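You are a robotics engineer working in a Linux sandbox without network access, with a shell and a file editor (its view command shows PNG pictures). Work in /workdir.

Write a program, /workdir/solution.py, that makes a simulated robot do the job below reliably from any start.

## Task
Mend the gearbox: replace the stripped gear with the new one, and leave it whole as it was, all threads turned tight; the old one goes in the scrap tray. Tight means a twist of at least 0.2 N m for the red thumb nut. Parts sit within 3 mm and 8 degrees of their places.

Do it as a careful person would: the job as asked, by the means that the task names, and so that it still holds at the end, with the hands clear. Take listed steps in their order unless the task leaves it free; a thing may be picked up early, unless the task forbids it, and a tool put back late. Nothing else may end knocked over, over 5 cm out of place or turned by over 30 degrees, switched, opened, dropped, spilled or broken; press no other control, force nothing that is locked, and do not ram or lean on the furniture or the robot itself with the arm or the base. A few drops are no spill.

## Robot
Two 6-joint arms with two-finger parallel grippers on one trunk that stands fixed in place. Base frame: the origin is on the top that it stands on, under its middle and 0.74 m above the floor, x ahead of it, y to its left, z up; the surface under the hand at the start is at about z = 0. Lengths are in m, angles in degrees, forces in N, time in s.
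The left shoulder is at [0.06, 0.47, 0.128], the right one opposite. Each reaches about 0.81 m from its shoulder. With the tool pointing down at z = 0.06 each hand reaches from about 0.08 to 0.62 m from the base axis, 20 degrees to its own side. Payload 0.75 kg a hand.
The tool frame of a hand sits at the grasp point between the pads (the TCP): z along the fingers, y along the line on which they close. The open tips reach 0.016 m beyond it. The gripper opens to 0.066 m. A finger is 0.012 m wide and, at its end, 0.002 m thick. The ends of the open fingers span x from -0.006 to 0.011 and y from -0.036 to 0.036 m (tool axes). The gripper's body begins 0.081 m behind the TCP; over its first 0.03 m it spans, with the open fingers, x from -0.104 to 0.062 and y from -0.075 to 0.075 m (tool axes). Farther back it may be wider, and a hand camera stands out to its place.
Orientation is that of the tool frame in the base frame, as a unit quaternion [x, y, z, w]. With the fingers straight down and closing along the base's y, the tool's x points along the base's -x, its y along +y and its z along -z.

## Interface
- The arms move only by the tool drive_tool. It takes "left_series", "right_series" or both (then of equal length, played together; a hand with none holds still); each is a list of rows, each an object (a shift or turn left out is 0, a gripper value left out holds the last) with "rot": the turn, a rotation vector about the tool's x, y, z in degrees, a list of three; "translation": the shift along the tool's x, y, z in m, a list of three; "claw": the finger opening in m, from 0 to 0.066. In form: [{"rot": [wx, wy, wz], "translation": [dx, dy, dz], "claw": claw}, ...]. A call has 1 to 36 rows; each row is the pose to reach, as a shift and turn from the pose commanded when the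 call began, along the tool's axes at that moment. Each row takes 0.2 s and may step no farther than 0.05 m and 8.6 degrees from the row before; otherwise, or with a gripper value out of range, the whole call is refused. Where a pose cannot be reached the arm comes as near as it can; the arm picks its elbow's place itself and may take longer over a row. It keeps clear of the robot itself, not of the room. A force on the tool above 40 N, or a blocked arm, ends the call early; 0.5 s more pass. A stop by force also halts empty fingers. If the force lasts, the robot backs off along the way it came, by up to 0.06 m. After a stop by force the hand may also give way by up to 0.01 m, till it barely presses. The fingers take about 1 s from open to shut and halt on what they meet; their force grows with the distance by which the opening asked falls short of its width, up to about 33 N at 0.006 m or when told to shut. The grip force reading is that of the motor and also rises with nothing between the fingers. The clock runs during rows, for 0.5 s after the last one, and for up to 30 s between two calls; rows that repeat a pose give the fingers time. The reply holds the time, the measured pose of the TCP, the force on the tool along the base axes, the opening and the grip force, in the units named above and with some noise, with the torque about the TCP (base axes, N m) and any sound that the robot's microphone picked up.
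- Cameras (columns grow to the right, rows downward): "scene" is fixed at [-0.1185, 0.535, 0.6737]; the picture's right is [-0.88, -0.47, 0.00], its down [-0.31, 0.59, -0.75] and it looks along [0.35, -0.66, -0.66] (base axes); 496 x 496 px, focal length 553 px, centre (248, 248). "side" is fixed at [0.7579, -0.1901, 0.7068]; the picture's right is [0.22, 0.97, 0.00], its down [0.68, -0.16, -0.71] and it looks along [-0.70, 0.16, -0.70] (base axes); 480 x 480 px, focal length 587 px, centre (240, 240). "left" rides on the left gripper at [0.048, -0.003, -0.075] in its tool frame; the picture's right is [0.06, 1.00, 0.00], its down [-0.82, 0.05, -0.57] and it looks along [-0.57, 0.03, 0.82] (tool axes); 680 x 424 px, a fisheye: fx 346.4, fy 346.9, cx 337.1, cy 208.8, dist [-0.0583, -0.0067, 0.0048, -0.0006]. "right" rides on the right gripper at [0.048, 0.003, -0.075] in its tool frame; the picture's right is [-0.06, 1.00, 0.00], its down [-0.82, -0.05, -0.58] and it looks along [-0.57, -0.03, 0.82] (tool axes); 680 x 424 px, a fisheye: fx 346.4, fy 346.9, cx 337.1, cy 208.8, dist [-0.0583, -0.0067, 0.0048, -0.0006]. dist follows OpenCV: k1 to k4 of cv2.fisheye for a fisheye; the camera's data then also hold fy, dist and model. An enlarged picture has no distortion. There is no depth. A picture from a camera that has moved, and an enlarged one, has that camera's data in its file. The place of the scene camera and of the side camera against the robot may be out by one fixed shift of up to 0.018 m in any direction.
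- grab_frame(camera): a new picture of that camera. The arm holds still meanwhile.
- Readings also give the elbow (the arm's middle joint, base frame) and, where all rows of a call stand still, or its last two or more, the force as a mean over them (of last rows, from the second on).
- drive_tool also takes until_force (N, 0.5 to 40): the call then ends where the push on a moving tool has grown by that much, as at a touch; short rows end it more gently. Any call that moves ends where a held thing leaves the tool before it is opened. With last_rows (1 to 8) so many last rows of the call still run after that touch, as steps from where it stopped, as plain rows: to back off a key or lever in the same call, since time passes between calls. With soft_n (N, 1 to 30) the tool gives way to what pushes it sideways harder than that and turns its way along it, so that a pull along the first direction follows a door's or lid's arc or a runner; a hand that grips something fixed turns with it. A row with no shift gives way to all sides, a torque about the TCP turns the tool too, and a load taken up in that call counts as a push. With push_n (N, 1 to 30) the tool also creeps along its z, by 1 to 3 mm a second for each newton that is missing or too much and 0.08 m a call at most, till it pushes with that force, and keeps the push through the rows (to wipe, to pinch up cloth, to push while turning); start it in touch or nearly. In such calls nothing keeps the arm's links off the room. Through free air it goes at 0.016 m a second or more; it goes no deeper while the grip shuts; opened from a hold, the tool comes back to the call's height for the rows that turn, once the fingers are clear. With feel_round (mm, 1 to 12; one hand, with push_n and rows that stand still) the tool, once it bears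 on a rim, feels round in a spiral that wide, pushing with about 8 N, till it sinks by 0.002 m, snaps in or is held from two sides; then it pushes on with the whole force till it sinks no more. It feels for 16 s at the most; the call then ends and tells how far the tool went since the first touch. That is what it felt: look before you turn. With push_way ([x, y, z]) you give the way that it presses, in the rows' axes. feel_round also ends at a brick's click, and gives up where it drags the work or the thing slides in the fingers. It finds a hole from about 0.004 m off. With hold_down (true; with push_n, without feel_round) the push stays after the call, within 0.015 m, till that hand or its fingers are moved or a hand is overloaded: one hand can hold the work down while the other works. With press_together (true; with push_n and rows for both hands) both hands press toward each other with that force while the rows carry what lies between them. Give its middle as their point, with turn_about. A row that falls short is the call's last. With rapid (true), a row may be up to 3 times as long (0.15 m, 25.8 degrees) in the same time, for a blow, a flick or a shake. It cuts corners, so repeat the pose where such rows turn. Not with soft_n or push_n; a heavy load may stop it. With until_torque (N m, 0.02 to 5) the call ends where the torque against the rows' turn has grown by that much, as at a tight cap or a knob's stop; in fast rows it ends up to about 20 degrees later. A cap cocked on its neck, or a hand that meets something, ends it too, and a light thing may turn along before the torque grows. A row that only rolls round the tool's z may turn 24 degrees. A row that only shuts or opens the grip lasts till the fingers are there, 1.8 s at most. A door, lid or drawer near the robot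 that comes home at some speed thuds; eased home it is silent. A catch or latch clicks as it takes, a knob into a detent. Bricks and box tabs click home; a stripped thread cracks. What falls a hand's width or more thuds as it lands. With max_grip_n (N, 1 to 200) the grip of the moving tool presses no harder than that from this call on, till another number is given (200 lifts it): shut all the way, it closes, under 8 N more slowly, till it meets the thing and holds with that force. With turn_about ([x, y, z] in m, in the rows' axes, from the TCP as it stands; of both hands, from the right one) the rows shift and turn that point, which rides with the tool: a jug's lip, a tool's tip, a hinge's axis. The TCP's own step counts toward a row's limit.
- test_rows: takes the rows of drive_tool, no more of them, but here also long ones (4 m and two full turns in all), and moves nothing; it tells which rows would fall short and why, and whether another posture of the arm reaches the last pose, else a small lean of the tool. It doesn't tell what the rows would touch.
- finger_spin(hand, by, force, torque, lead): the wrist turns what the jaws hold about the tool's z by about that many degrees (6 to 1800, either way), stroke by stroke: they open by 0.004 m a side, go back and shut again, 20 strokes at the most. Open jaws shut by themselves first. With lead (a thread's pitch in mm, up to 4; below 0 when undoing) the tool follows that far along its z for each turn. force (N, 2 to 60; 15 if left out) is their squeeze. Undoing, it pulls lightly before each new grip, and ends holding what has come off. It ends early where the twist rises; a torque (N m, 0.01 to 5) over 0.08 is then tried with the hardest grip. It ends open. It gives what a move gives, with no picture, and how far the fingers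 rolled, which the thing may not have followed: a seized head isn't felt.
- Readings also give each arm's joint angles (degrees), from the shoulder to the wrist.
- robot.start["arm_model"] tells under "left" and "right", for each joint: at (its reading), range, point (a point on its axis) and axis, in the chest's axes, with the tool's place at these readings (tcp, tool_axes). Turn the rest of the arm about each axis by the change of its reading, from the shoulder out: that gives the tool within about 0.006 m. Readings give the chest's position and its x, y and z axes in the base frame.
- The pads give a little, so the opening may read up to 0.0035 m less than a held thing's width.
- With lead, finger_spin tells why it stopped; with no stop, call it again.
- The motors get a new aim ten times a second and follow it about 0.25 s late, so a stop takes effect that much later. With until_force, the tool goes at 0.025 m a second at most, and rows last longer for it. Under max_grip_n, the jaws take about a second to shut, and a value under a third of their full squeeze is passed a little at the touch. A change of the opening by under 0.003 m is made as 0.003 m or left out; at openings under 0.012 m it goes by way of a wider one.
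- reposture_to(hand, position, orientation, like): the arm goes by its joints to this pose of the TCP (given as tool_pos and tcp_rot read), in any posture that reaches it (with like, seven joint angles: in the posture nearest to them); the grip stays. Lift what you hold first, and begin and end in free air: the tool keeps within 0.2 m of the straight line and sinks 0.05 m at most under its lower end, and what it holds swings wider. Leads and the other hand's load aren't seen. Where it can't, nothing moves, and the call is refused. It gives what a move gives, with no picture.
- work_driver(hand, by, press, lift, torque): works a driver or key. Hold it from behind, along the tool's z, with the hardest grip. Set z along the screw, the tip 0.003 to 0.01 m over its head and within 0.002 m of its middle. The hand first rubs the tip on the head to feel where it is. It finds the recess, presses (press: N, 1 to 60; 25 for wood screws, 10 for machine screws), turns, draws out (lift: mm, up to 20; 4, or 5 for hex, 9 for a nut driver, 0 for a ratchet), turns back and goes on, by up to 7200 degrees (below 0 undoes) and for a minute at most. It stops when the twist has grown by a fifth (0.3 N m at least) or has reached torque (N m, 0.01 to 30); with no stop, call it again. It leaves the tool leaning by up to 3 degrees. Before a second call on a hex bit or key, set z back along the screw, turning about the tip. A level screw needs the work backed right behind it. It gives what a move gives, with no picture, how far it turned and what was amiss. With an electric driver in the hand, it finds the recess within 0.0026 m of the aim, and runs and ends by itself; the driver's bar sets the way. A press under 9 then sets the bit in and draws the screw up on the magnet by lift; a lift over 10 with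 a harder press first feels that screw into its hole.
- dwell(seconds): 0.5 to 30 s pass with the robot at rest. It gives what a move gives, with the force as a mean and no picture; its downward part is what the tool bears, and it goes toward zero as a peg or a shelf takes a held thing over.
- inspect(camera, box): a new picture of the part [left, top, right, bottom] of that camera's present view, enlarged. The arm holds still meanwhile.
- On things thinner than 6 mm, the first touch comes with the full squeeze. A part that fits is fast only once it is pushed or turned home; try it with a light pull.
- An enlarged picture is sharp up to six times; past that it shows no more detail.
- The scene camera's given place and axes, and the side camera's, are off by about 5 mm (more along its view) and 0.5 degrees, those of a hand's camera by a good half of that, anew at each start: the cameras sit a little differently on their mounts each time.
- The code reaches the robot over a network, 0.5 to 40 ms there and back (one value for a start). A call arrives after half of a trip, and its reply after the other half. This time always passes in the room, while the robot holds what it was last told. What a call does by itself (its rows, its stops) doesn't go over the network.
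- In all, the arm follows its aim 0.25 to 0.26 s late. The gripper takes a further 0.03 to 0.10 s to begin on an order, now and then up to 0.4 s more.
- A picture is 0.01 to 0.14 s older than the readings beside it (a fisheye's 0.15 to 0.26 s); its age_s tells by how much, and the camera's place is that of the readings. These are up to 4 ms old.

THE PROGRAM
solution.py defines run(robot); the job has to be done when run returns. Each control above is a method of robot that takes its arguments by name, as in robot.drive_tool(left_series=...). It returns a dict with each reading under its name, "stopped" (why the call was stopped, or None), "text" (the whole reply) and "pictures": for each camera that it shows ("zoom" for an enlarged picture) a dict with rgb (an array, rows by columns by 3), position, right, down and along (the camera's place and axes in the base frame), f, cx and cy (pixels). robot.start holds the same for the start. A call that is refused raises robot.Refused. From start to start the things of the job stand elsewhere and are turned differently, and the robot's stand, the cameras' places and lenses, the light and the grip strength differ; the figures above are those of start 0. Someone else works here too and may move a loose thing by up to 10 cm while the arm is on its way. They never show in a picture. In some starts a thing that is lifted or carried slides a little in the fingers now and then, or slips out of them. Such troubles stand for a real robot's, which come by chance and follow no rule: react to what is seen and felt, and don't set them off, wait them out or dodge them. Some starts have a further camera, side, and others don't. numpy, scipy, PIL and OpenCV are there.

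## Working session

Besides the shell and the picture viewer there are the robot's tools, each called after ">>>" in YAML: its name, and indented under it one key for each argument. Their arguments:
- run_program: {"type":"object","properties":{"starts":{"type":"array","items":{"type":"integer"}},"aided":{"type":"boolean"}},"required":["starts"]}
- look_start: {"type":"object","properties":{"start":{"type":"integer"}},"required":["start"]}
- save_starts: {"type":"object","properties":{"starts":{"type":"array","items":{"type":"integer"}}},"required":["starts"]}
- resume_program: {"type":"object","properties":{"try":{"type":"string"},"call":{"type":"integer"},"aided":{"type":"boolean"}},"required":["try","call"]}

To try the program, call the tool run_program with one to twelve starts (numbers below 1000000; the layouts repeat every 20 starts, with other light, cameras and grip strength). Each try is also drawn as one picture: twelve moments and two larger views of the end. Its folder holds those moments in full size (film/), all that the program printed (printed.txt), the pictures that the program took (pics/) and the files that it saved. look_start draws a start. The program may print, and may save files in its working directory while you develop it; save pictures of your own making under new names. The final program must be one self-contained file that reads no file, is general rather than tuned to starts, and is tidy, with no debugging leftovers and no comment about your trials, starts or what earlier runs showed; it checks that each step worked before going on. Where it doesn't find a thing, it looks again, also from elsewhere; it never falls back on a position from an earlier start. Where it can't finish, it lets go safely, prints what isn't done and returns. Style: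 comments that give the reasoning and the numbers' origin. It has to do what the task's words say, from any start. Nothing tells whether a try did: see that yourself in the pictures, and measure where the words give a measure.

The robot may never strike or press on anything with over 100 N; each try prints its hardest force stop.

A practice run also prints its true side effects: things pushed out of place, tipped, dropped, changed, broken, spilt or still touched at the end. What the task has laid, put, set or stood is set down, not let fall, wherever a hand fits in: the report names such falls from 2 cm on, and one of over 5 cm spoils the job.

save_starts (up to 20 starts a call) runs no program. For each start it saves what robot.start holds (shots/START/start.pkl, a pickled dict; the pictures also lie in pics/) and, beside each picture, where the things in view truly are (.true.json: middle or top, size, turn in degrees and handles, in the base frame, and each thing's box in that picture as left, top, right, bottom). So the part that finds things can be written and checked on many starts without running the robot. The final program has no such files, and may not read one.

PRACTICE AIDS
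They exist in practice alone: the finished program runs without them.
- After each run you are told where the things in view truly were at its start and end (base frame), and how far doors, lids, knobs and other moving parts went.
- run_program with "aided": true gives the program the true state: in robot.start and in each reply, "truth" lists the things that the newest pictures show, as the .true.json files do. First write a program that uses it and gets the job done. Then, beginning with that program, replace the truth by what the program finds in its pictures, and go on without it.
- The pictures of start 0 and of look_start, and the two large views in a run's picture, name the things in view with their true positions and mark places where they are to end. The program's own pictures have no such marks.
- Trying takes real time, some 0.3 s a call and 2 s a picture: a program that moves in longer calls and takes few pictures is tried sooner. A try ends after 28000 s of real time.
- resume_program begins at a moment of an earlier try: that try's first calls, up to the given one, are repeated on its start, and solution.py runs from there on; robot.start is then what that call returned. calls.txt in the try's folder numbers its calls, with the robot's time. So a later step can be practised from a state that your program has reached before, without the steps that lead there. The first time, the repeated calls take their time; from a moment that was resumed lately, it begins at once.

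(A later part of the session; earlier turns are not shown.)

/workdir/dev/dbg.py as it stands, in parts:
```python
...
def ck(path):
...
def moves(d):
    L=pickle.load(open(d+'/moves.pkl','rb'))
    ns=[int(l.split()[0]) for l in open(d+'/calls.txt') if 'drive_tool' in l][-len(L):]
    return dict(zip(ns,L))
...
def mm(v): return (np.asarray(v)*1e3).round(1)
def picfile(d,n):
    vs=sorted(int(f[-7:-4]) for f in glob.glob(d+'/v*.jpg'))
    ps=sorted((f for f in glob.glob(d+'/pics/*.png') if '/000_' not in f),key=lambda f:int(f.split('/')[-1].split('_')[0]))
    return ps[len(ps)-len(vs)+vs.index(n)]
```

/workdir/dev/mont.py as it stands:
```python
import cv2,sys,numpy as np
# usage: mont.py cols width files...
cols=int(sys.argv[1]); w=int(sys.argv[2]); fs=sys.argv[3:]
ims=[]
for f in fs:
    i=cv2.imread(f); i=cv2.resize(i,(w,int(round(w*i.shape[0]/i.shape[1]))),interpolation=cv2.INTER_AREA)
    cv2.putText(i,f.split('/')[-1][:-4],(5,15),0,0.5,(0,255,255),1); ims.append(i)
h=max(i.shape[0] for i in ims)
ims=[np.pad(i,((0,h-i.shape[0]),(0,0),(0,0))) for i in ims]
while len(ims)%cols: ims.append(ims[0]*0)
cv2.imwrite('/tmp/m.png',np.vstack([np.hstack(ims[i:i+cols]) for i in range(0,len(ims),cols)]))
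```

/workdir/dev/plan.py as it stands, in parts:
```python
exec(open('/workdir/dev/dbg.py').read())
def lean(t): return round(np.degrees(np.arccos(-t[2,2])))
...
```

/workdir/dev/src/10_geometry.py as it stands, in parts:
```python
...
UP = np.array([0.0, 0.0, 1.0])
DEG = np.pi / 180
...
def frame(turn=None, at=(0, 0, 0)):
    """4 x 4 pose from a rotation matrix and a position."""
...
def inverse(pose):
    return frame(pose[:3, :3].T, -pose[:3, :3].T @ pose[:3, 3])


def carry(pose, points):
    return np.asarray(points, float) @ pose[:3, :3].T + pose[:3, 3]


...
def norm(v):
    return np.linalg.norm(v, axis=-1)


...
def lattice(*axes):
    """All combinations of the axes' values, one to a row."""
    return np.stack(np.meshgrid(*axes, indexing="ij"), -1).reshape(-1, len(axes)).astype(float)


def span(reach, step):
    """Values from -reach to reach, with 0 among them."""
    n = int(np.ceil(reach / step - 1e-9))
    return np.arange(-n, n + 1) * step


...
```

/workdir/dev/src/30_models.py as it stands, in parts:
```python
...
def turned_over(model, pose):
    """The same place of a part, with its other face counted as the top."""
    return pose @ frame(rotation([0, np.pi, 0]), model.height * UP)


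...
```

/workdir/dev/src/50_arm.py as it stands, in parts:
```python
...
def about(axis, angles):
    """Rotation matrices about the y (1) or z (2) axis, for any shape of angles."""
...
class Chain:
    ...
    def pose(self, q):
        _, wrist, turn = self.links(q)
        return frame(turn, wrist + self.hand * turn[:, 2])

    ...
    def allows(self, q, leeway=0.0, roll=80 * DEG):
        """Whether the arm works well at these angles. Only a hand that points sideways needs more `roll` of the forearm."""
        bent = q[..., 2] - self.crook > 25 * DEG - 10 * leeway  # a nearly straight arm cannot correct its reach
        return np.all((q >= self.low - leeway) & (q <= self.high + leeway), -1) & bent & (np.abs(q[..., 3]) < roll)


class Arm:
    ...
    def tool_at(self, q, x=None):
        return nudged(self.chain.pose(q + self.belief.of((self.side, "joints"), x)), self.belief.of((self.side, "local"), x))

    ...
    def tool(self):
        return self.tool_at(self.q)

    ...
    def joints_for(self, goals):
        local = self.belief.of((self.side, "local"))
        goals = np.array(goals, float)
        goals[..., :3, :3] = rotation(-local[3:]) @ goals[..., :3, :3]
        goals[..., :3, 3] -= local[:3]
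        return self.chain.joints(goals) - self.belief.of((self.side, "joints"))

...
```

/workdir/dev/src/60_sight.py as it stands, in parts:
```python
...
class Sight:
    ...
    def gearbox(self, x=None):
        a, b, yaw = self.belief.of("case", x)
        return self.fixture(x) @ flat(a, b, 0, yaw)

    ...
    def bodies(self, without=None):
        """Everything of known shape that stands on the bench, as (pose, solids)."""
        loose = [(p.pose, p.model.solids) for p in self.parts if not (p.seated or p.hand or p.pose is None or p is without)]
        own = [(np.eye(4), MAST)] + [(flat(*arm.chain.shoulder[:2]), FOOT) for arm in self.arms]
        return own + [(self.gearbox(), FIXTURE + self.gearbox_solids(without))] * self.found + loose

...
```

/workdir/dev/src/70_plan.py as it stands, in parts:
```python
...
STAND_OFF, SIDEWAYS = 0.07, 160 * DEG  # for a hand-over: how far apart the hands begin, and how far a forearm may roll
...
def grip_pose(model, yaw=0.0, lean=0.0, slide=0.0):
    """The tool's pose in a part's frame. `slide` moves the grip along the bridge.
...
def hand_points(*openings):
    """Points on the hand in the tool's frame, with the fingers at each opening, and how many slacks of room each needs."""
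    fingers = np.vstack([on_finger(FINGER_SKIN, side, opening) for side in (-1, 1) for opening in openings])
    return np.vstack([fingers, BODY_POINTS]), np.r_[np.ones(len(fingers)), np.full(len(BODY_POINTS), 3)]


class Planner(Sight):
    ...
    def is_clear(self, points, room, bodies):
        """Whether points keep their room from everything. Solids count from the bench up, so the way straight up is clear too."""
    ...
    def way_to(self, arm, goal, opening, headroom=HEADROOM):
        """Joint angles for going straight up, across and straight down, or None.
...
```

```bash
cd /workdir/dev; tail -n +301 src/80_job.py
```

```text
        if arm.tool[2, 3] - start[2, 3] < 0.003:
            arm.line(start, 0.003, touching=True)
            self.let_go(part, True)
            raise Trouble(f"the {part.name} is still fast")
        arm.line(raised(start, part.model.pin_top + 0.008 - part.seat[2, 3]), 0.004, touching=True, rest=0)
        self.check(arm)

    def lower(self, part, over, bottom):
        """Leads the held part down until it stands, pushing harder only where it sticks. Gives its height.

        over(height) is the tool's pose with the part's underside at that height.
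        """
        arm, pushes = part.hand, 1
        height = lambda: self.pose_of(part)[2, 3]
        arm.line(over(bottom + 0.001), 0.004, touching=True)
        for _ in range(8):
            self.check(arm)
            if arm.force[2] > 25:  # more than the joints' friction accounts for
                break
            before, give = height(), arm.give()
            arm.line(over(before - pushes * give), 0.002, touching=True, rest=1)
            if before - height() < 0.35 * give:
                pushes += 1
                if height() < bottom + 0.0015 or pushes > 3:
                    break
        self.check(arm)
        say("   lowered", mm(height() - bottom), arm.force)  # DEV
        return height()

    def let_go(self, part, seated):
        """Opens the fingers and lifts them clear."""
        arm, pose = part.hand, self.pose_of(part)
        arm.grip(part.model.across + SPARE_OPENING)
        part.hand, part.seated, part.pose = None, seated, flat(*pose[:3, 3], yaw_of(pose))
        arm.line(raised(arm.tool, self.clear_height(part)), 0.008, touching=True)

    def set_down(self, part, goals):
        """Stands the held part on the mat or in the tray."""
        arm, site = part.hand, self.choose_site(part, goals(part))
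        if site is None:
            self.bad_poses.clear()
            if goals == self.tray_sites:
                self.set_down(part, self.parking_sites)
            raise Trouble(f"the {part.name} cannot be set down with this grip")
        over = lambda height: raised(site, height - site[2, 3]) @ inverse(part.in_hand)
        self.travel(arm, over(0.1))  # from this high, the camera sees past the load to its place
        view = self.look(arm)
        if goals == self.tray_sites:
            pose = self.sight_part(view, self.tray, 0.012)
            if pose is None:
                self.mislay(self.tray)
            site[:2, 3] += pose[:2, 3] - self.tray.pose[:2, 3]
            self.tray.pose = flat(*pose[:2, 3], 0, yaw_of(pose))
        elif not self.ground.looks_bare(view, site, part.model):
            self.bad_spots.append(site[:2, 3])
            raise Trouble(f"the place for the {part.name} is taken")
        arm.line(over(site[2, 3] + 0.04), rest=0)
        self.check(arm)
        arm.line(over(site[2, 3] + 0.012), 0.005, touching=True, rest=0)
        self.check(arm)
        if self.lower(part, over, site[2, 3]) > site[2, 3] + 0.005:
            self.bad_spots.append(site[:2, 3])
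            raise Trouble(f"something is under the {part.name}")
        self.let_go(part, False)
        part.pose[2, 3] = site[2, 3]
        pose = self.sight_part(self.look(arm), part)
        if pose is None:
            self.mislay(part)
        part.pose = pose

    def put_on(self, part):
        """Threads the held part onto its shaft or studs and leads it down to its seat."""
        arm, model = part.hand, part.model
        site = self.choose_site(part, self.seat_sites(part))
        if site is None:
            self.set_down(part, self.parking_sites)
            raise Trouble(f"the {part.name} needs another grip")
        local = inverse(self.gearbox()) @ site
        over = lambda height: self.gearbox() @ raised(local, height - local[2, 3]) @ inverse(part.in_hand)
        self.travel(arm, over(model.pin_top + 0.012))
        for _ in range(5):
            view = self.look(arm)
            if view.load_seen:
                arm.line(over(model.pin_top + 0.003), 0.005)
                arm.settle(over(model.pin_top + 0.003), 0.0007)
                self.check(arm)
                # The chamfers lead the part in from about 2.5 mm off. If it stands on the pin's end, it stays high.
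                arm.line(over(model.pin_top - 0.003 - 2 * arm.give()), 0.002, touching=True)
                self.check(arm)
                say("   caught", mm(self.pose_of(part)[2, 3] - model.pin_top), arm.force, view.gearbox_seen)  # DEV
                if self.pose_of(part)[2, 3] < model.pin_top - 0.0035:
                    break
            arm.line(over(model.pin_top + 0.008), 0.004)
        else:
            self.set_down(part, self.parking_sites)
            raise Trouble(f"the {part.name} does not go on")
        bottom = THREAD_START if model is NUT else local[2, 3]
        if self.lower(part, over, bottom) > bottom + 0.008:
            self.bad_poses.append(arm.tool)
            arm.line(over(model.pin_top + 0.008), 0.004, touching=True)
            raise Trouble(f"the {part.name} sticks on its way down")
        self.let_go(part, True)
        pose = self.sight_part(self.look(arm), part, 0.002, 0.008)
        if pose is None:
            self.mislay(part)
        if pose[2, 3] > bottom + 0.003:
            raise Trouble(f"the {part.name} is not down on its seat")

    def bring(self, part, goals):
        """Takes a part from wherever it is and puts it on one of the goals."""
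        if goals == self.tray_sites and self.tray.pose is None:
            self.search(self.tray)
        if self.pose_of(part) is None:
            self.search(part)
            if part.seated and goals == self.seat_sites:
                return
        if part.upturned and goals != self.tray_sites:
            if not part.hand:
                self.take(part, self.parking_sites)
            self.hand_over(part)
            if goals == self.seat_sites:
                self.set_down(part, self.parking_sites)  # a grip taken in the air is too rough for threading
        if not part.hand:
            self.take(part, goals)
        if goals == self.seat_sites:
            self.put_on(part)
        else:
            self.set_down(part, goals)

    # ------------------------------------------------------------ the thumb nuts

    def straddle(self, nut):
        """Brings the open fingers round a nut. Gives the arm, its poses through a stroke, and the nut's height."""
        arm, tools = self.choose_strokes(nut)
        planned, middle = self.gearbox(), len(tools) // 2
        self.travel(arm, raised(tools[middle], 0.03), NUT.across + SPARE_OPENING)
        pose = self.sight_part(self.look(arm), nut, 0.002, 0.008)
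        if pose is None:
            self.mislay(nut)
        tools = self.gearbox() @ inverse(planned) @ tools
        arm.line(raised(tools[middle], 0.02), 0.01)
        arm.settle(raised(tools[middle], 0.02), 0.0012)
        arm.line(tools[middle], 0.005)
        arm.settle(tools[middle])
        self.check(arm)
        self.belief.loosen("case", [0.0005, 0.0005, 0.2 * DEG])  # the twist will shift the case between its blocks
        return arm, tools, pose[2, 3]

    def swing(self, arm, tools, holding):
        """Turns the hand about the stud through these poses, holding the nut or open, and checks that it stayed on it."""
        width = NUT.across + SPARE_OPENING * (not holding)
        claw = None if abs(arm.width - width) < 0.004 else 0 if holding else width
        path = arm.joints_for(tools)
        if tilt_of(tools[0] @ frame(hand_turn(0))) < 1.5 * DEG:
            # An upright hand only rolls, which may go three times as fast. Open, it first makes good what the thread has dragged it.
            stand = (arm.q if holding or norm(gap(tools[-1], arm.tool)[:3]) < 0.0015 else path[-1])[:5]
            path = [np.r_[stand, roll] for roll in (arm.q[5], path[-1, 5])]
        arm.follow(path, touching=holding, rest=int(not holding), claw=claw)
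        if not holding and norm(gap(tools[-1], arm.tool)[:3]) > 0.003:
            arm.settle(tools[-1], 0.0015, 3)
        self.check(arm)
        if abs(arm.width - width) > 0.003 or norm(gap(tools[-1], arm.tool)[:3]) > 0.006:
            self.leave_nut(arm)
            raise Trouble("the fingers came off the nut")

    def leave_nut(self, arm):
        arm.grip(NUT.across + SPARE_OPENING)
        arm.line(raised(arm.tool, 0.03), 0.008, touching=True)

    def take_off(self, nut):
        if nut.seated:
            arm, tools, _ = self.straddle(nut)
            self.swing(arm, tools[len(tools) // 2::-1], False)
            # Off the thread a nut just spins, so spare turns do no harm.
            for _ in range(int(np.ceil((THREAD_TURNS + 0.8) * len(TURNS) / (len(tools) - 1)))):
                self.swing(arm, tools[1:], True)
                self.swing(arm, tools[-2::-1], False)
            self.leave_nut(arm)
            pose = self.sight_part(self.look(arm), nut, 0.002, 0.008)
            if pose is not None and pose[2, 3] < THREAD_START - 0.003:
                raise Trouble(f"the {nut.name} has not come up its thread")
        self.bring(nut, self.parking_sites)

    def fasten(self, nut):
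        free = 0
        if not nut.seated:
            self.bring(nut, self.seat_sites)
            free = THREAD_TURNS - 0.7
        arm, tools, _ = self.straddle(nut)
        self.swing(arm, tools[len(tools) // 2:], False)
        tight = self.screw_down(arm, tools[::-1], free)
        self.leave_nut(arm)
        pose = self.sight_part(self.look(arm), nut, 0.002, 0.008)
        if not tight or pose is None or pose[2, 3] > BRIDGE_TOP + 0.003:
            raise Trouble(f"the {nut.name} is not tight on the bridge")

    def screw_down(self, arm, tools, free):
        """Turns the nut stroke by stroke, the first `free` turns without a pause. Says whether it got tight."""
        # What the reading shows with the nut running free; a lean brings more joints' friction into it.
        friction = 0.05 + 0.22 * np.sin(tilt_of(tools[0] @ frame(hand_turn(0))))
        last, at, turned, twists = len(tools) - 1, 0, 0, [0]
        while turned < (THREAD_TURNS + 2) * len(TURNS):
            if at == last:
                self.swing(arm, tools[-2::-1], False)
                at = 0
            # On the bridge the twist grows by 0.011 N m a degree: 22 degrees at a time cannot overshoot, and 7.5 find the mark.
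            steps = min(last if turned + last <= free * len(TURNS) else 3 if twists[-1] < 0.1 else 1, last - at)
            self.swing(arm, tools[at + 1:at + 1 + steps], True)
            at, turned = at + steps, turned + steps
            twists.append(arm.torque[2] - friction)
            say("   twist", turned * 7.5, round(twists[-1], 2), mm(arm.width), mm(gap(arm.tool, tools[at])[:3]))  # DEV
            # Either the mark is reached, or the pads slip short of it but above what is asked.
            if twists[-1] > TIGHT and twists[-2] > 0.1 or len(twists) > 8 and np.median(twists[-8:]) > 0.24:
                return True
        return False

    # ------------------------------------------------------------ the whole

    def withdraw(self):
        for arm in self.arms:
            self.rest(arm)

    def plan_steps(self):
        """The job as (description, action, arguments). The gears overlap, so they come off from the top and go back from the bottom."""
        stack = [self.bridge, self.output, self.middle]
        return [("find the gearbox", self.survey, ())] \
            + [(f"take the {nut.name} off", self.take_off, (nut,)) for nut in self.nuts] \
            + [(f"take the {part.name} off", self.bring, (part, self.parking_sites)) for part in stack] \
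            + [("put the stripped gear in the scrap tray", self.bring, (self.old, self.tray_sites))] \
            + [(f"put the {part.name} on", self.bring, (part, self.seat_sites)) for part in [self.new] + stack[::-1]] \
            + [(f"screw the {nut.name} tight", self.fasten, (nut,)) for nut in self.nuts] \
            + [("draw the hands clear", self.withdraw, ())]

    def persist(self, action, arguments=()):
        """Runs an action, and takes it up again from wherever a mishap leaves it. Says whether it got done."""
        for _ in range(TRIES):
            try:
                action(*arguments)
                self.bad_poses.clear()
                return True
            except (Trouble, self.robot.Refused) as trouble:
                print(f"Trouble: {trouble}.")
        return False

    def mend(self):
        while self.steps and self.persist(*self.steps[0][1:]):
            self.steps.pop(0)
            self.stage()  # DEV

    def free_hands(self):
        for part in self.parts:
            if part.hand:
                self.set_down(part, self.parking_sites)

    def lay_down(self, part):
        """The last resort for a held part: straight down, 6 mm at a time, until it bears on something."""
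        arm, before = part.hand, np.inf
        while before - arm.tool[2, 3] > 0.002:
            before = arm.tool[2, 3]
            arm.line(raised(arm.tool, -0.006), touching=True)
        self.let_go(part, False)

    def give_up(self):
        if not self.persist(self.free_hands):
            for part in self.parts:
                if part.hand:
                    self.persist(self.lay_down, (part,))
        self.persist(self.withdraw)
        print("Not done: " + "; ".join(step[0] for step in self.steps[:-1] or self.steps) + ".")


def run(robot):
    mender = Mender(robot)
    mender.mend()
    if mender.steps:
        mender.give_up()
    else:
        print("The gearbox has its new gear and is shut tight; the stripped gear is in the scrap tray.")
```

```bash
cd /workdir; cat dev/tl.sh dev/dbg.py dev/hx.py; ls runs | tail -12; for s in 101; do echo == $s; grep -v "  v[0-9]\|twist\|on pin\|lowered\|caught" runs/041_start$s/log.txt | tail -n 90; done
```

```text
#!/bin/bash
# tl.sh run before after : log round troubles
grep -v "  v[0-9]\|twist\|on pin\|CK " /workdir/runs/$1/log.txt | grep -B${2:-4} -A${3:-3} TROUBLE | cut -c1-140
import json,glob,pickle,sys,time
def _src(*names):
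    import glob
    return ''.join(open(f).read() for f in sorted(glob.glob('/workdir/dev/src/*.py')) if not names or any(n in f for n in names))
exec(_src())
np.set_printoptions(precision=4,suppress=True,linewidth=200)
def load(f):
    f=f[:-4] if f.endswith('.png') else f
    d=json.load(open(f+'.json')); d['rgb']=cv2.imread(f+'.png')[:,:,::-1].copy(); return d
def draw(view,fit,scale=2,crop=None,gamma=0.7):
    im=(255*(np.clip(view.rgb[:,:,::-1],0,255)/255)**gamma).astype('uint8'); im[view.free==0]//=2
    im=cv2.resize(im,None,fx=scale,fy=scale,interpolation=cv2.INTER_CUBIC)
    for f in (fit if isinstance(fit,list) else [fit]):
        if f is None or not hasattr(f,'debug'): continue
        for a,v,s,m in zip(*f.debug):
            if s: cv2.circle(im,tuple(((a+.5)*scale*16-8).astype(int)),16,(0,255,0) if v and abs(m)<1.0 else (0,160,255) if v else (0,0,255),-1,cv2.LINE_AA,4)
    if crop: im=im[max(0,int(crop[1]*scale)):int(crop[3]*scale),max(0,int(crop[0]*scale)):int(crop[2]*scale)]
    return np.ascontiguousarray(im)
def montage(ims,cols,out='/tmp/m.png',labels=None):
    h=max(i.shape[0] for i in ims); w=max(i.shape[1] for i in ims)
    ims=[np.pad(i,((0,h-i.shape[0]),(0,w-i.shape[1]),(0,0))) for i in ims]
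    for i,l in zip(ims,labels or []): cv2.putText(i,str(l),(5,15),0,0.5,(0,255,255),1)
    while len(ims)%cols: ims.append(ims[0]*0)
    cv2.imwrite(out,np.vstack([np.hstack(ims[i:i+cols]) for i in range(0,len(ims),cols)]))
def ck(path):
    import io
    st=pickle.load(open('/workdir/shots/%d/start.pkl'%(int(path.split('start')[1].split('/')[0])%20),'rb'))
    class U(pickle.Unpickler):
        def persistent_load(s,p): return None if p in('robot','n:','reply') else globals()[p[2:]]
    M=U(open(path,'rb')).load()[1]
    for p in M.parts:
        if 'model' in p.__dict__: p.kind=p.__dict__.pop('model'); p.upturned=False
    return M
def moves(d):
    L=pickle.load(open(d+'/moves.pkl','rb'))
    ns=[int(l.split()[0]) for l in open(d+'/calls.txt') if 'drive_tool' in l][-len(L):]
    return dict(zip(ns,L))
def say(*a): print(*a)
def mm(v): return (np.asarray(v)*1e3).round(1)
def picfile(d,n):
    vs=sorted(int(f[-7:-4]) for f in glob.glob(d+'/v*.jpg'))
    ps=sorted((f for f in glob.glob(d+'/pics/*.png') if '/000_' not in f),key=lambda f:int(f.split('/')[-1].split('_')[0]))
    return ps[len(ps)-len(vs)+vs.index(n)]


# ---- dev helpers (never in the final program)
import pickle, base64, time, zlib
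np.set_printoptions(precision=3,suppress=True,linewidth=200)
class Counted:
    def __init__(s,robot,n=0): s.__dict__.update(r=robot,n=n,start=robot.start,Refused=robot.Refused,truth=robot.start.get('truth',[]),clock=0)
    def __getattr__(s,name):
        f=getattr(s.r,name)
        def g(**k):
            out=f(**k); s.n+=1
            if out.get('truth') and out.get('pictures'): s.truth=out['truth']
            s.clock=out.get('clock',s.clock)
            return out
        return g
class _P(pickle.Pickler):
    def persistent_id(s,o):
        if isinstance(o,Counted): return 'robot'
        if isinstance(o,type) and o.__name__ in globals() and globals()[o.__name__] is o and o.__module__==Counted.__module__: return 'c:'+o.__name__
        for n in ('GEAR','NUT','BRIDGE','TRAY','is_pale','is_black','is_brown','is_red','is_blue'):
            if o is globals()[n]: return 'c:'+n
        if isinstance(o,View): return 'n:'
        if isinstance(o,dict) and 'pictures' in o and 'text' in o: return 'reply'
def checkpoint(robot,name,state):
    with open('ck_%s.pkl'%name,'wb') as f: _P(f).dump((robot.n,state))
    print('CK',name,'call',robot.n,'t',robot.clock)
def restore(robot,blob):
    import io
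    c=Counted(robot)
    class U(pickle.Unpickler):
        def persistent_load(s,p): return c if p=='robot' else robot.start if p=='reply' else None if p=='n:' else globals()[p[2:]]
    n,state=U(io.BytesIO(zlib.decompress(base64.b64decode(blob)))).load()
    c.n=n
    for p in state.parts:
        if 'model' in p.__dict__: p.kind=p.__dict__.pop('model'); p.upturned=False
    return c,state
def tr(robot,*names):
    return [(t['name'][:6],t['centre'],t['yaw'],t['tilt']) for t in robot.truth if any(n in t['name'] for n in names) and 'centre' in t]

def fresh(robot,n):
    c=Counted(robot,n); c.start={**pickle.loads(zlib.decompress(base64.b64decode(BLOB))),**c.dwell(seconds=.5)}; return c
def draw(view,scale=1.5):
    im=(255*(np.clip(view.rgb[:,:,::-1],0,255)/255)**.7).astype('uint8'); im[view.free==0]//=2
    im=cv2.resize(im,None,fx=scale,fy=scale,interpolation=cv2.INTER_CUBIC)
    for f in view.fits:
        if not hasattr(f,'debug'): continue
        for a,v,s,m in zip(*f.debug):
            if s: cv2.circle(im,tuple(((a+.5)*scale*16-8).astype(int)),16,(0,255,0) if v and abs(m)<1.0 else (0,160,255) if v else (0,0,255),-1,cv2.LINE_AA,4)
    return im
def mm(v): return (np.asarray(v)*1e3).round(1)
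037_start42
038_start33
039_start58
040_start42
041_start100
041_start101
041_start102
041_start103
041_start104
041_start105
041_start106
041_start107
== 101
[83 198]    part first nut 0.86 [-0.1 -0.3  6. ] z 80.0
[88 207] set_down first nut left
[91 211]    load first nut 0.9 [0.2 0.3 0.4] tilt 0.9 w 25.9 1
[99 222]    part first nut 0.94 [ 0.1 -0.1  0.7] z 0.7
[99 222] CK 02 call 99 t 221.9
[99 222] straddle second nut None
[104 235]    part second nut 0.9 [-0.6  0.3  1.5] z 75.5
[156 447]    part second nut 0.99 [-0.1  0.7  6.3] z 80.3
[156 447] take second nut None
[159 452]    part second nut 0.88 [-0.1  0.6  5.8] z 79.8
[165 461] set_down second nut right
[167 465] TROUBLE the second nut slipped out of the fingers
[167 465] search second nut None
[171 470]    part second nut 0.38 [-3.1  0.8  6.2] z 80.2
[177 478]    fallen 0.95 0.99 87 [ 149.4 -120.9    7.6] tilt 19
[181 492]    fallen 0.95 1.0 115 [ 147.5 -121.     8.2] tilt 1
[185 507]    fallen 0.95 0.99 114 [ 148.4 -119.2    8.8] tilt 2
[185 507] EXAMINE sec lead [  -7. -171.    8.] seen [  -7. -169.    8.] t0 
[185 507] take second nut None
[190 525]    part second nut 0.96 [-0.4 -0.3  0.6] z 0.6
[193 530] set_down second nut right
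[197 536]    load second nut 0.91 [ 0.3 -0.2  0.2] tilt 2.3 w 25.9 1
[205 547]    part second nut 0.95 [ 0.2  0.9 -0. ] z -0.0
[205 547] CK 03 call 205 t 547.2
[205 547] take bridge None
[210 562]    part bridge 0.9 [ 0.6 -0.4  0.1] z 65.1
[217 574] set_down bridge left
[221 580]    load bridge 0.92 [ 0.2  0.3 -0.4] tilt 1.6 w 29.4 1
[229 592]    part bridge 0.99 [ 0.2  0.2 -0.2] z -0.2
[229 592] CK 04 call 229 t 591.6
[229 592] take output gear None
[233 600]    part output gear 0.81 [ 0.2 -0.   0.3] z 42.3
[238 610] set_down output gear left
[241 617] TROUBLE the output gear slipped out of the fingers
[241 617] search output gear None
[248 626]    fallen 0.61 0.96 159 [210.9 216.2  11.2] tilt 180
[252 641]    fallen 0.61 0.92 153 [211.7 216.3  11.1] tilt 180
[257 661]    fallen 0.61 0.96 159 [211.1 216.4  11.1] tilt 180
[257 661] EXAMINE out lead [ 62. 169.   5.] seen [ 56. 168.  11.] t0 UPT
[257 661] take output gear None
[261 676]    part output gear 0.94 [-0.3  0.1  0.5] z 0.5
[265 683] hand_over output gear left
[265 683] set_down output gear left
[269 690]    load output gear 0.99 [-0.4 -0.4  0.4] tilt 0.2 w 49.0 1
[277 702]    part output gear 0.94 [ 0.   0.4 -0.8] z -0.8
[277 702] TROUBLE the output gear cannot be handed over with this grip
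[277 702] take output gear None
[281 707]    part output gear 0.93 [0.  0.1 0. ] z -0.8
[284 712] hand_over output gear left
[284 712] set_down output gear left
[288 719]    load output gear 0.98 [-0.6 -0.   0.2] tilt 0.5 w 49.0 1
[296 730]    part output gear 0.96 [-0.2  0.2 -0.2] z -0.2
[296 730] TROUBLE the output gear cannot be handed over with this grip
[296 730] take output gear None
[300 735]    part output gear 0.95 [-0.   0.1  0.3] z 0.1
[305 743] hand_over output gear left
[305 743] set_down output gear left
[309 749]    load output gear 1.0 [-0.2 -0.4 -0.1] tilt 0.0 w 49.3 1
[317 761]    part output gear 0.97 [-0.1 -0.1 -0.8] z -0.8
[317 761] TROUBLE the output gear cannot be handed over with this grip
[317 761] take output gear None
[321 766]    part output gear 0.95 [0.  0.2 0.1] z -0.7
[325 772] hand_over output gear left
[325 772] set_down output gear left
[329 778]    load output gear 0.99 [0.1 0.2 0.4] tilt 0.4 w 49.0 1
[337 789]    part output gear 0.97 [ 0.   0.3 -0.9] z -0.9
[337 789] TROUBLE the output gear cannot be handed over with this grip
[337 789] take output gear None
[341 794]    part output gear 0.95 [ 0.1 -0.3  0. ] z -0.9
[344 800] hand_over output gear left
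[344 800] set_down output gear left
[348 806]    load output gear 1.0 [ 0.1 -0.7  0.3] tilt 0.2 w 49.0 1
[357 818]    part output gear 0.97 [-0.2  0.1 -0.9] z -0.9
[357 818] TROUBLE the output gear cannot be handed over with this grip
[357 818] take output gear None
[361 824]    part output gear 0.97 [ 0.1 -0.  -0. ] z -0.9
[364 829] hand_over output gear left
[364 829] set_down output gear left
[368 835]    load output gear 0.98 [-0.3 -0.4 -0.1] tilt 0.2 w 49.0 1
[376 846]    part output gear 0.97 [-0.3  0.3 -1.1] z -1.1
[376 846] TROUBLE the output gear cannot be handed over with this grip
[376 846] take output gear None
[380 851]    part output gear 0.96 [ 0.1 -0.4  0.3] z -0.8
[383 857] hand_over output gear left
[383 857] set_down output gear left
[387 865]    load output gear 0.97 [-0.2 -0.4  0.4] tilt 0.1 w 49.0 1
[395 876]    part output gear 0.95 [ 0.  -0.1 -0.9] z -0.9
[395 876] TROUBLE the output gear cannot be handed over with this grip
[395 876] CK end call 395 t 876.2
[397 882] Not done: take the output gear off; take the middle gear off; put the stripped gear in the scrap tray; put the new gear on; put the middle gear on; put the output gear on; put the bridge on; screw the first nut tight; screw the second nut tight.
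```

```bash
cd /workdir; export OMP_NUM_THREADS=1 OPENBLAS_NUM_THREADS=1; cat > /tmp/a.py <<'E'
exec(open('/workdir/dev/dbg.py').read())
M=ck('runs/041_start101/ck_end.pkl')
p=M.output; arm=M.arms[0]; taker=M.arms[1]
print(p.pose, p.upturned, mm(M.gearbox()[:3,3]))
print(mm(M.new.pose[:3,3]), mm(M.tray.pose[:3,3]))
print(p.in_hand)
p.hand=arm
giver,kind,part=arm,p.kind,p
held = inverse(turned_over(kind, part.in_hand))
print(held)
ways = lattice(np.arctan2(held[1, 1], held[0, 1]) + (0, np.pi), [0], [0])
places = lattice(np.arange(0.22, 0.37, 0.035), span(0.08, 0.04), [0.24], np.radians(np.arange(0, 360, 15)))
poses = np.array([frame(about(0, giver.sign * np.pi / 2) @ about(2, roll), at) for *at, roll in places])
points, shares = hand_points(0.066)
for grip in (grip_pose(kind, *way) for way in ways):
    tools = poses @ held, poses @ grip, poses @ grip @ frame(at=-STAND_OFF * UP)
    q = [arm.joints_for(tool) for arm, tool in zip((giver, taker, taker), tools)]
    us=[arm.chain.allows(angles, -3 * DEG, SIDEWAYS) for arm, angles in zip((giver, taker, taker), q)]
    print([u.sum() for u in us], np.all(us,0).sum())
    u=np.flatnonzero(np.all(us,0))
    print([sum(M.is_clear(carry(tool[k], points), 0.008 * shares, M.bodies()) for k in u) for tool in tools])
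    print([ (places[k].round(2).tolist(), M.way_to(giver,tools[0][k],None) is not None) for k in u[:10]])
E
timeout 500 python3 /tmp/a.py
```

```text
[[-0.8642 -0.5032  0.0009  0.4199]
 [ 0.5032 -0.8642  0.0006  0.239 ]
 [ 0.0005  0.001   1.     -0.0009]
 [ 0.      0.      0.      1.    ]] True [155.   48.9   0. ]
[  87.5 -120.     0. ] [ 97.5 275.    0. ]
[[-0.2573  0.9663 -0.0029  0.0041]
 [ 0.9663  0.2573 -0.0023  0.0001]
 [-0.0014 -0.0034 -1.      0.0272]
 [ 0.      0.      0.      1.    ]]
[[ 0.2573 -0.9663  0.0014 -0.001 ]
 [ 0.9663  0.2573 -0.0034 -0.0039]
 [ 0.0029  0.0023  1.     -0.0052]
 [ 0.      0.      0.      1.    ]]
[np.int64(561), np.int64(557), np.int64(517)] 477
[137, 165, 191]
[([0.22, -0.04, 0.24, 3.4], True), ([0.22, -0.04, 0.24, 3.67], True), ([0.22, -0.04, 0.24, 4.19], True), ([0.22, -0.04, 0.24, 4.45], True), ([0.22, 0.0, 0.24, 0.0], True), ([0.22, 0.0, 0.24, 0.26], True), ([0.22, 0.0, 0.24, 0.52], True), ([0.22, 0.0, 0.24, 0.79], True), ([0.22, 0.0, 0.24, 1.05], True), ([0.22, 0.0, 0.24, 1.31], True)]
[np.int64(561), np.int64(557), np.int64(517)] 478
[137, 166, 190]
[([0.22, -0.04, 0.24, 0.26], True), ([0.22, -0.04, 0.24, 0.52], True), ([0.22, -0.04, 0.24, 0.79], True), ([0.22, -0.04, 0.24, 1.05], True), ([0.22, -0.04, 0.24, 1.31], True), ([0.22, 0.0, 0.24, 0.0], True), ([0.22, 0.0, 0.24, 0.26], True), ([0.22, 0.0, 0.24, 0.52], True), ([0.22, 0.0, 0.24, 0.79], True), ([0.22, 0.0, 0.24, 1.05], True)]
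```

View /workdir/runs/041_start101/film.png

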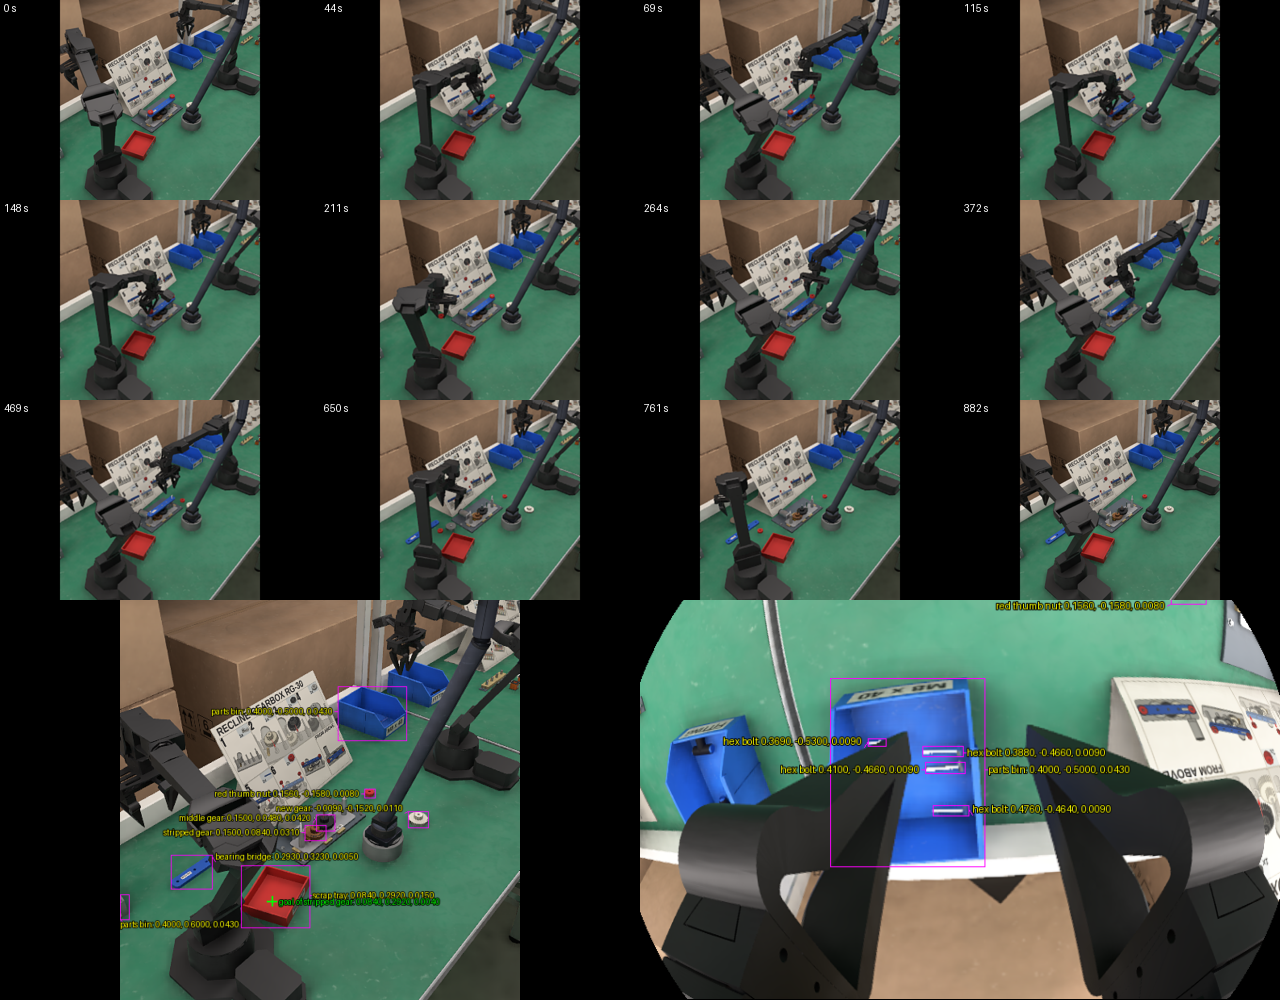

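```bash
cd /workdir/runs/041_start101; ls v*.jpg | tr '\n' ' '; python3 ../../dev/mont.py 3 600 v165.jpg v171.jpg v174.jpg v177.jpg v181.jpg v185.jpg v190.jpg v197.jpg v205.jpg 2>&1 | tail -1; ls film; tail -30 printed.txt
```

```text
v004.jpg v007.jpg v010.jpg v015.jpg v018.jpg v021.jpg v025.jpg v028.jpg v031.jpg v035.jpg v038.jpg v041.jpg v045.jpg v080.jpg v083.jpg v091.jpg v099.jpg v104.jpg v156.jpg v159.jpg v171.jpg v174.jpg v177.jpg v181.jpg v185.jpg v190.jpg v197.jpg v205.jpg v210.jpg v221.jpg v229.jpg v233.jpg v245.jpg v248.jpg v252.jpg v257.jpg v261.jpg v269.jpg v277.jpg v281.jpg v288.jpg v296.jpg v300.jpg v309.jpg v317.jpg v321.jpg v329.jpg v337.jpg v341.jpg v348.jpg v357.jpg v361.jpg v368.jpg v376.jpg v380.jpg v387.jpg v395.jpg AttributeError: 'NoneType' object has no attribute 'shape'
00_0s.png
01_44s.png
02_69s.png
03_115s.png
04_148s.png
05_211s.png
06_264s.png
07_372s.png
08_469s.png
09_650s.png
10_761s.png
11_882s.png
[167] TROUBLE the second nut slipped out of the fingers
[241] TROUBLE the output gear slipped out of the fingers
[277] TROUBLE the output gear cannot be handed over with this grip
[296] TROUBLE the output gear cannot be handed over with this grip
[317] TROUBLE the output gear cannot be handed over with this grip
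[337] TROUBLE the output gear cannot be handed over with this grip
[357] TROUBLE the output gear cannot be handed over with this grip
[376] TROUBLE the output gear cannot be handed over with this grip
[395] TROUBLE the output gear cannot be handed over with this grip
GAVE UP take the output gear off
cpu 78
```

```bash
cd /workdir/runs/041_start101; python3 ../../dev/mont.py 3 600 v104.jpg v171.jpg v174.jpg v177.jpg v181.jpg v185.jpg v190.jpg v197.jpg v205.jpg 2>&1 | tail -1
```

```text
(no output)
```

View /tmp/m.png

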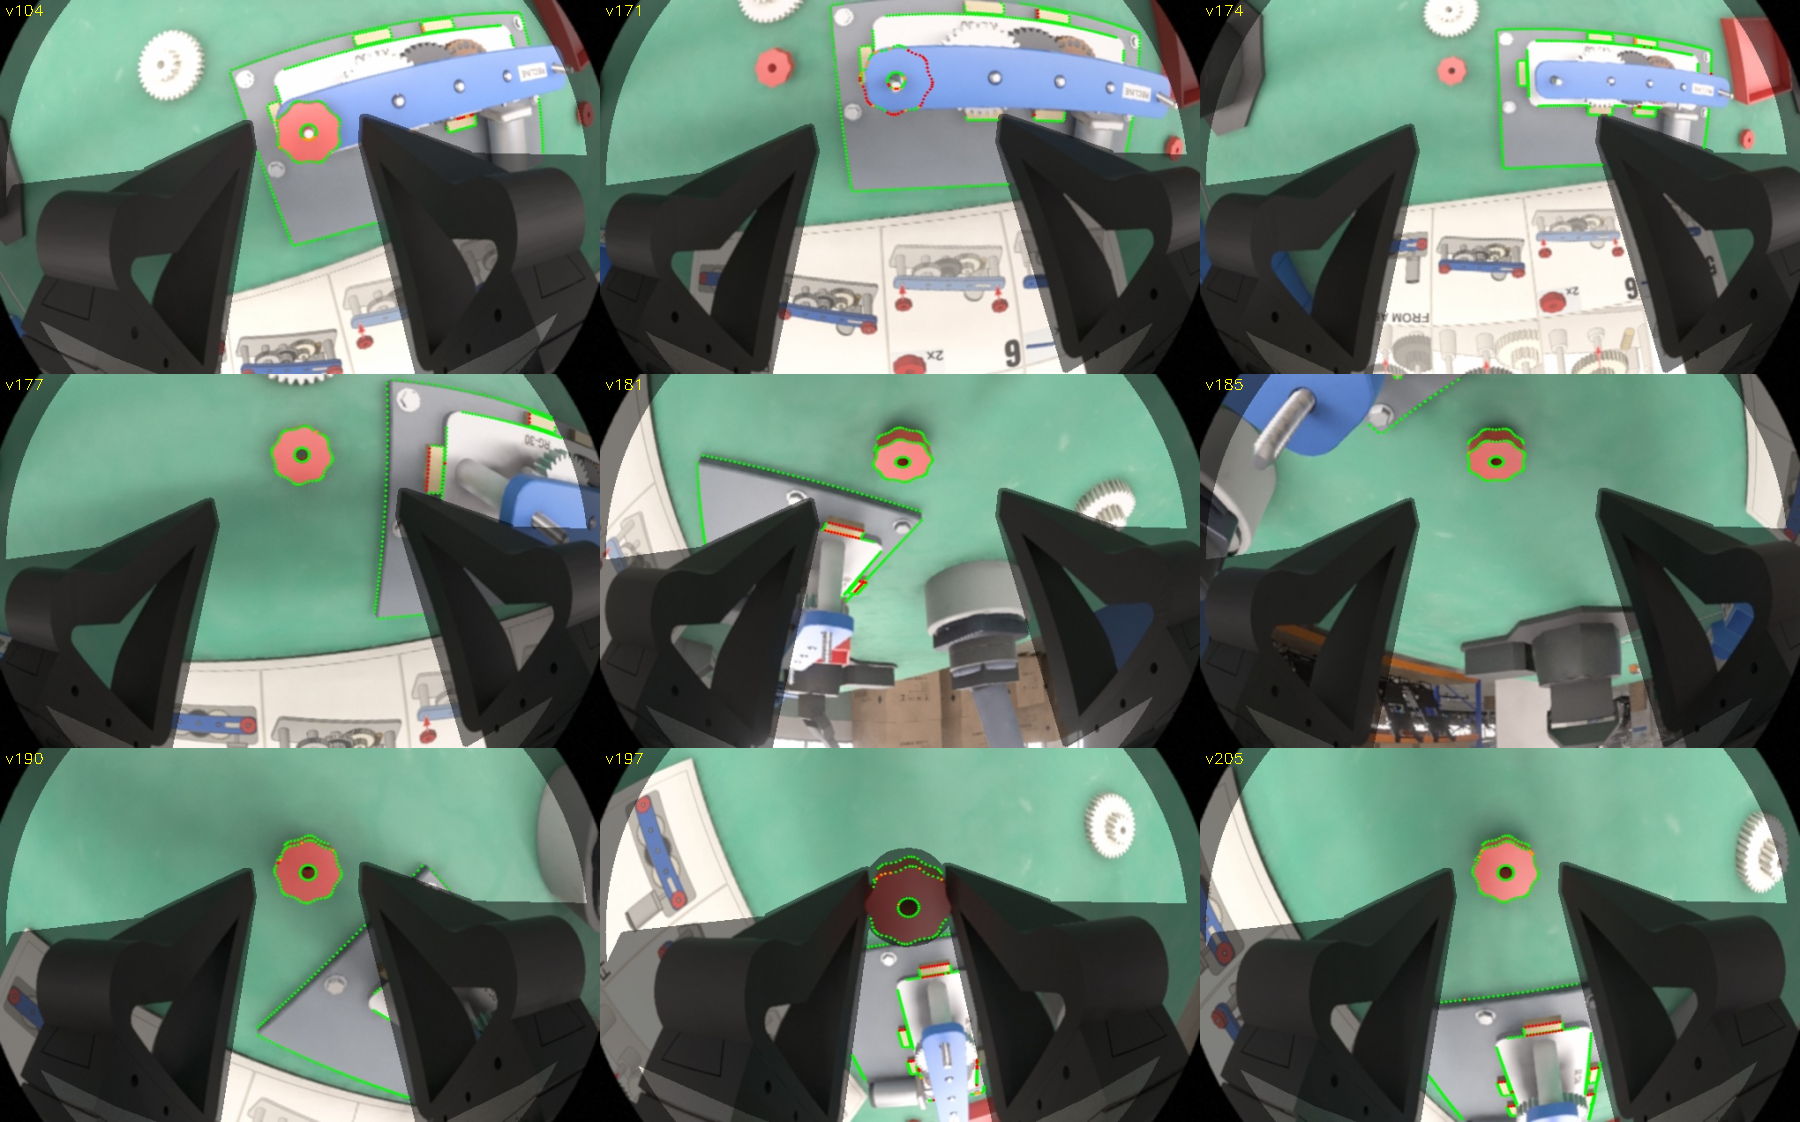

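```bash
cd /workdir; grep -l "not where it was" runs/*/log.txt | tr '\n' ' '; echo; grep -h "not where it was" runs/*/log.txt | sed 's/\[.*\] //' | sort | uniq -c; export OMP_NUM_THREADS=1 OPENBLAS_NUM_THREADS=1; cat > /tmp/a.py <<'E'
exec(open('/workdir/dev/dbg.py').read())
d='runs/041_start101'
M=ck(d+'/ck_end.pkl')
mv=moves(d)
pts,_=hand_points(0.066)
for n,(side,path,q,f,t,w,st) in mv.items():
    if 165<n<200:
        a=M.arms[side=='right']
        lo=min(carry(a.tool_at(p),pts)[:,2].min() for p in path)
        dd=min(norm(carry(a.tool_at(p),pts)-M.new.pose[:3,3]).min() for p in path)
        print(n,side,len(path),mm(a.tool_at(q)[:3,3]),'lowest',mm(lo),'to gear',mm(dd),st)
print(M.arms[0].chain.hand)
for v in (174,177,181,185,197,205):
    print(v,picfile(d,v))
E
timeout 500 python3 /tmp/a.py
```

```text
runs/027_start1/log.txt runs/027_start7/log.txt runs/030_start21/log.txt runs/030_start28/log.txt runs/033_start41/log.txt runs/035_start42/log.txt runs/035_start43/log.txt runs/035_start47/log.txt runs/035_start51/log.txt runs/035_start52/log.txt runs/040_start42/log.txt runs/041_start102/log.txt runs/041_start105/log.txt 
      1 Again: the middle gear is not where it was.
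      1 Again: the second nut is not where it was.
      1 TROUBLE the bridge is not where it was
      4 TROUBLE the middle gear is not where it was
      4 TROUBLE the new gear is not where it was
      3 TROUBLE the output gear is not where it was
      1 TROUBLE the second nut is not where it was
166 right 11 [154.8 -33.6 113.6] lowest 92.3 to gear 119.9 None
167 right 5 [154.6 -34.7 123.6] lowest 117.8 to gear 141.4 None
169 right 19 [157.9 -79.8 130.3] lowest 100.4 to gear 111.4 was stopped by force
172 right 10 [171.5 -31.4 128.3] lowest 117.6 to gear 136.2 None
175 right 8 [165.4 -74.1 215.9] lowest 118.0 to gear 150.3 None
178 right 13 [ 163.  -118.7   70.3] lowest 56.2 to gear 90.8 None
179 right 5 [ 162.2 -119.2  126.3] lowest 56.2 to gear 90.8 None
182 right 28 [ 156.4 -137.    71.2] lowest 53.0 to gear 71.9 None
183 right 5 [ 156.  -138.9  127.1] lowest 53.0 to gear 71.9 None
186 right 35 [ 160.9 -103.7   73. ] lowest 55.5 to gear 75.9 None
187 right 5 [ 160.2 -104.1  126.9] lowest 55.5 to gear 75.9 None
188 right 37 [ 148.1 -120.4   53.8] lowest 37.4 to gear 51.9 None
191 right 3 [ 148.1 -120.5   53. ] lowest 37.4 to gear 51.9 None
192 right 6 [ 147.7 -120.3   35.5] lowest 19.8 to gear 40.4 None
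193 right 8 [ 147.7 -120.    19.6] lowest 3.2 to gear 34.9 None
194 right 3 [ 147.5 -120.1   19.5] lowest 3.2 to gear 34.9 None
195 right 8 [ 146.5 -121.7  127.9] lowest 11.6 to gear 40.1 None
198 right 11 [ 159.5 -158.4  119.1] lowest 102.9 to gear 114.9 None
199 right 5 [ 159.1 -159.9   59.5] lowest 42.6 to gear 66.9 None
0.19970520774381426
174 runs/041_start101/pics/214_right.png
177 runs/041_start101/pics/217_right.png
181 runs/041_start101/pics/221_right.png
185 runs/041_start101/pics/226_right.png
197 runs/041_start101/pics/239_right.png
205 runs/041_start101/pics/247_right.png
```

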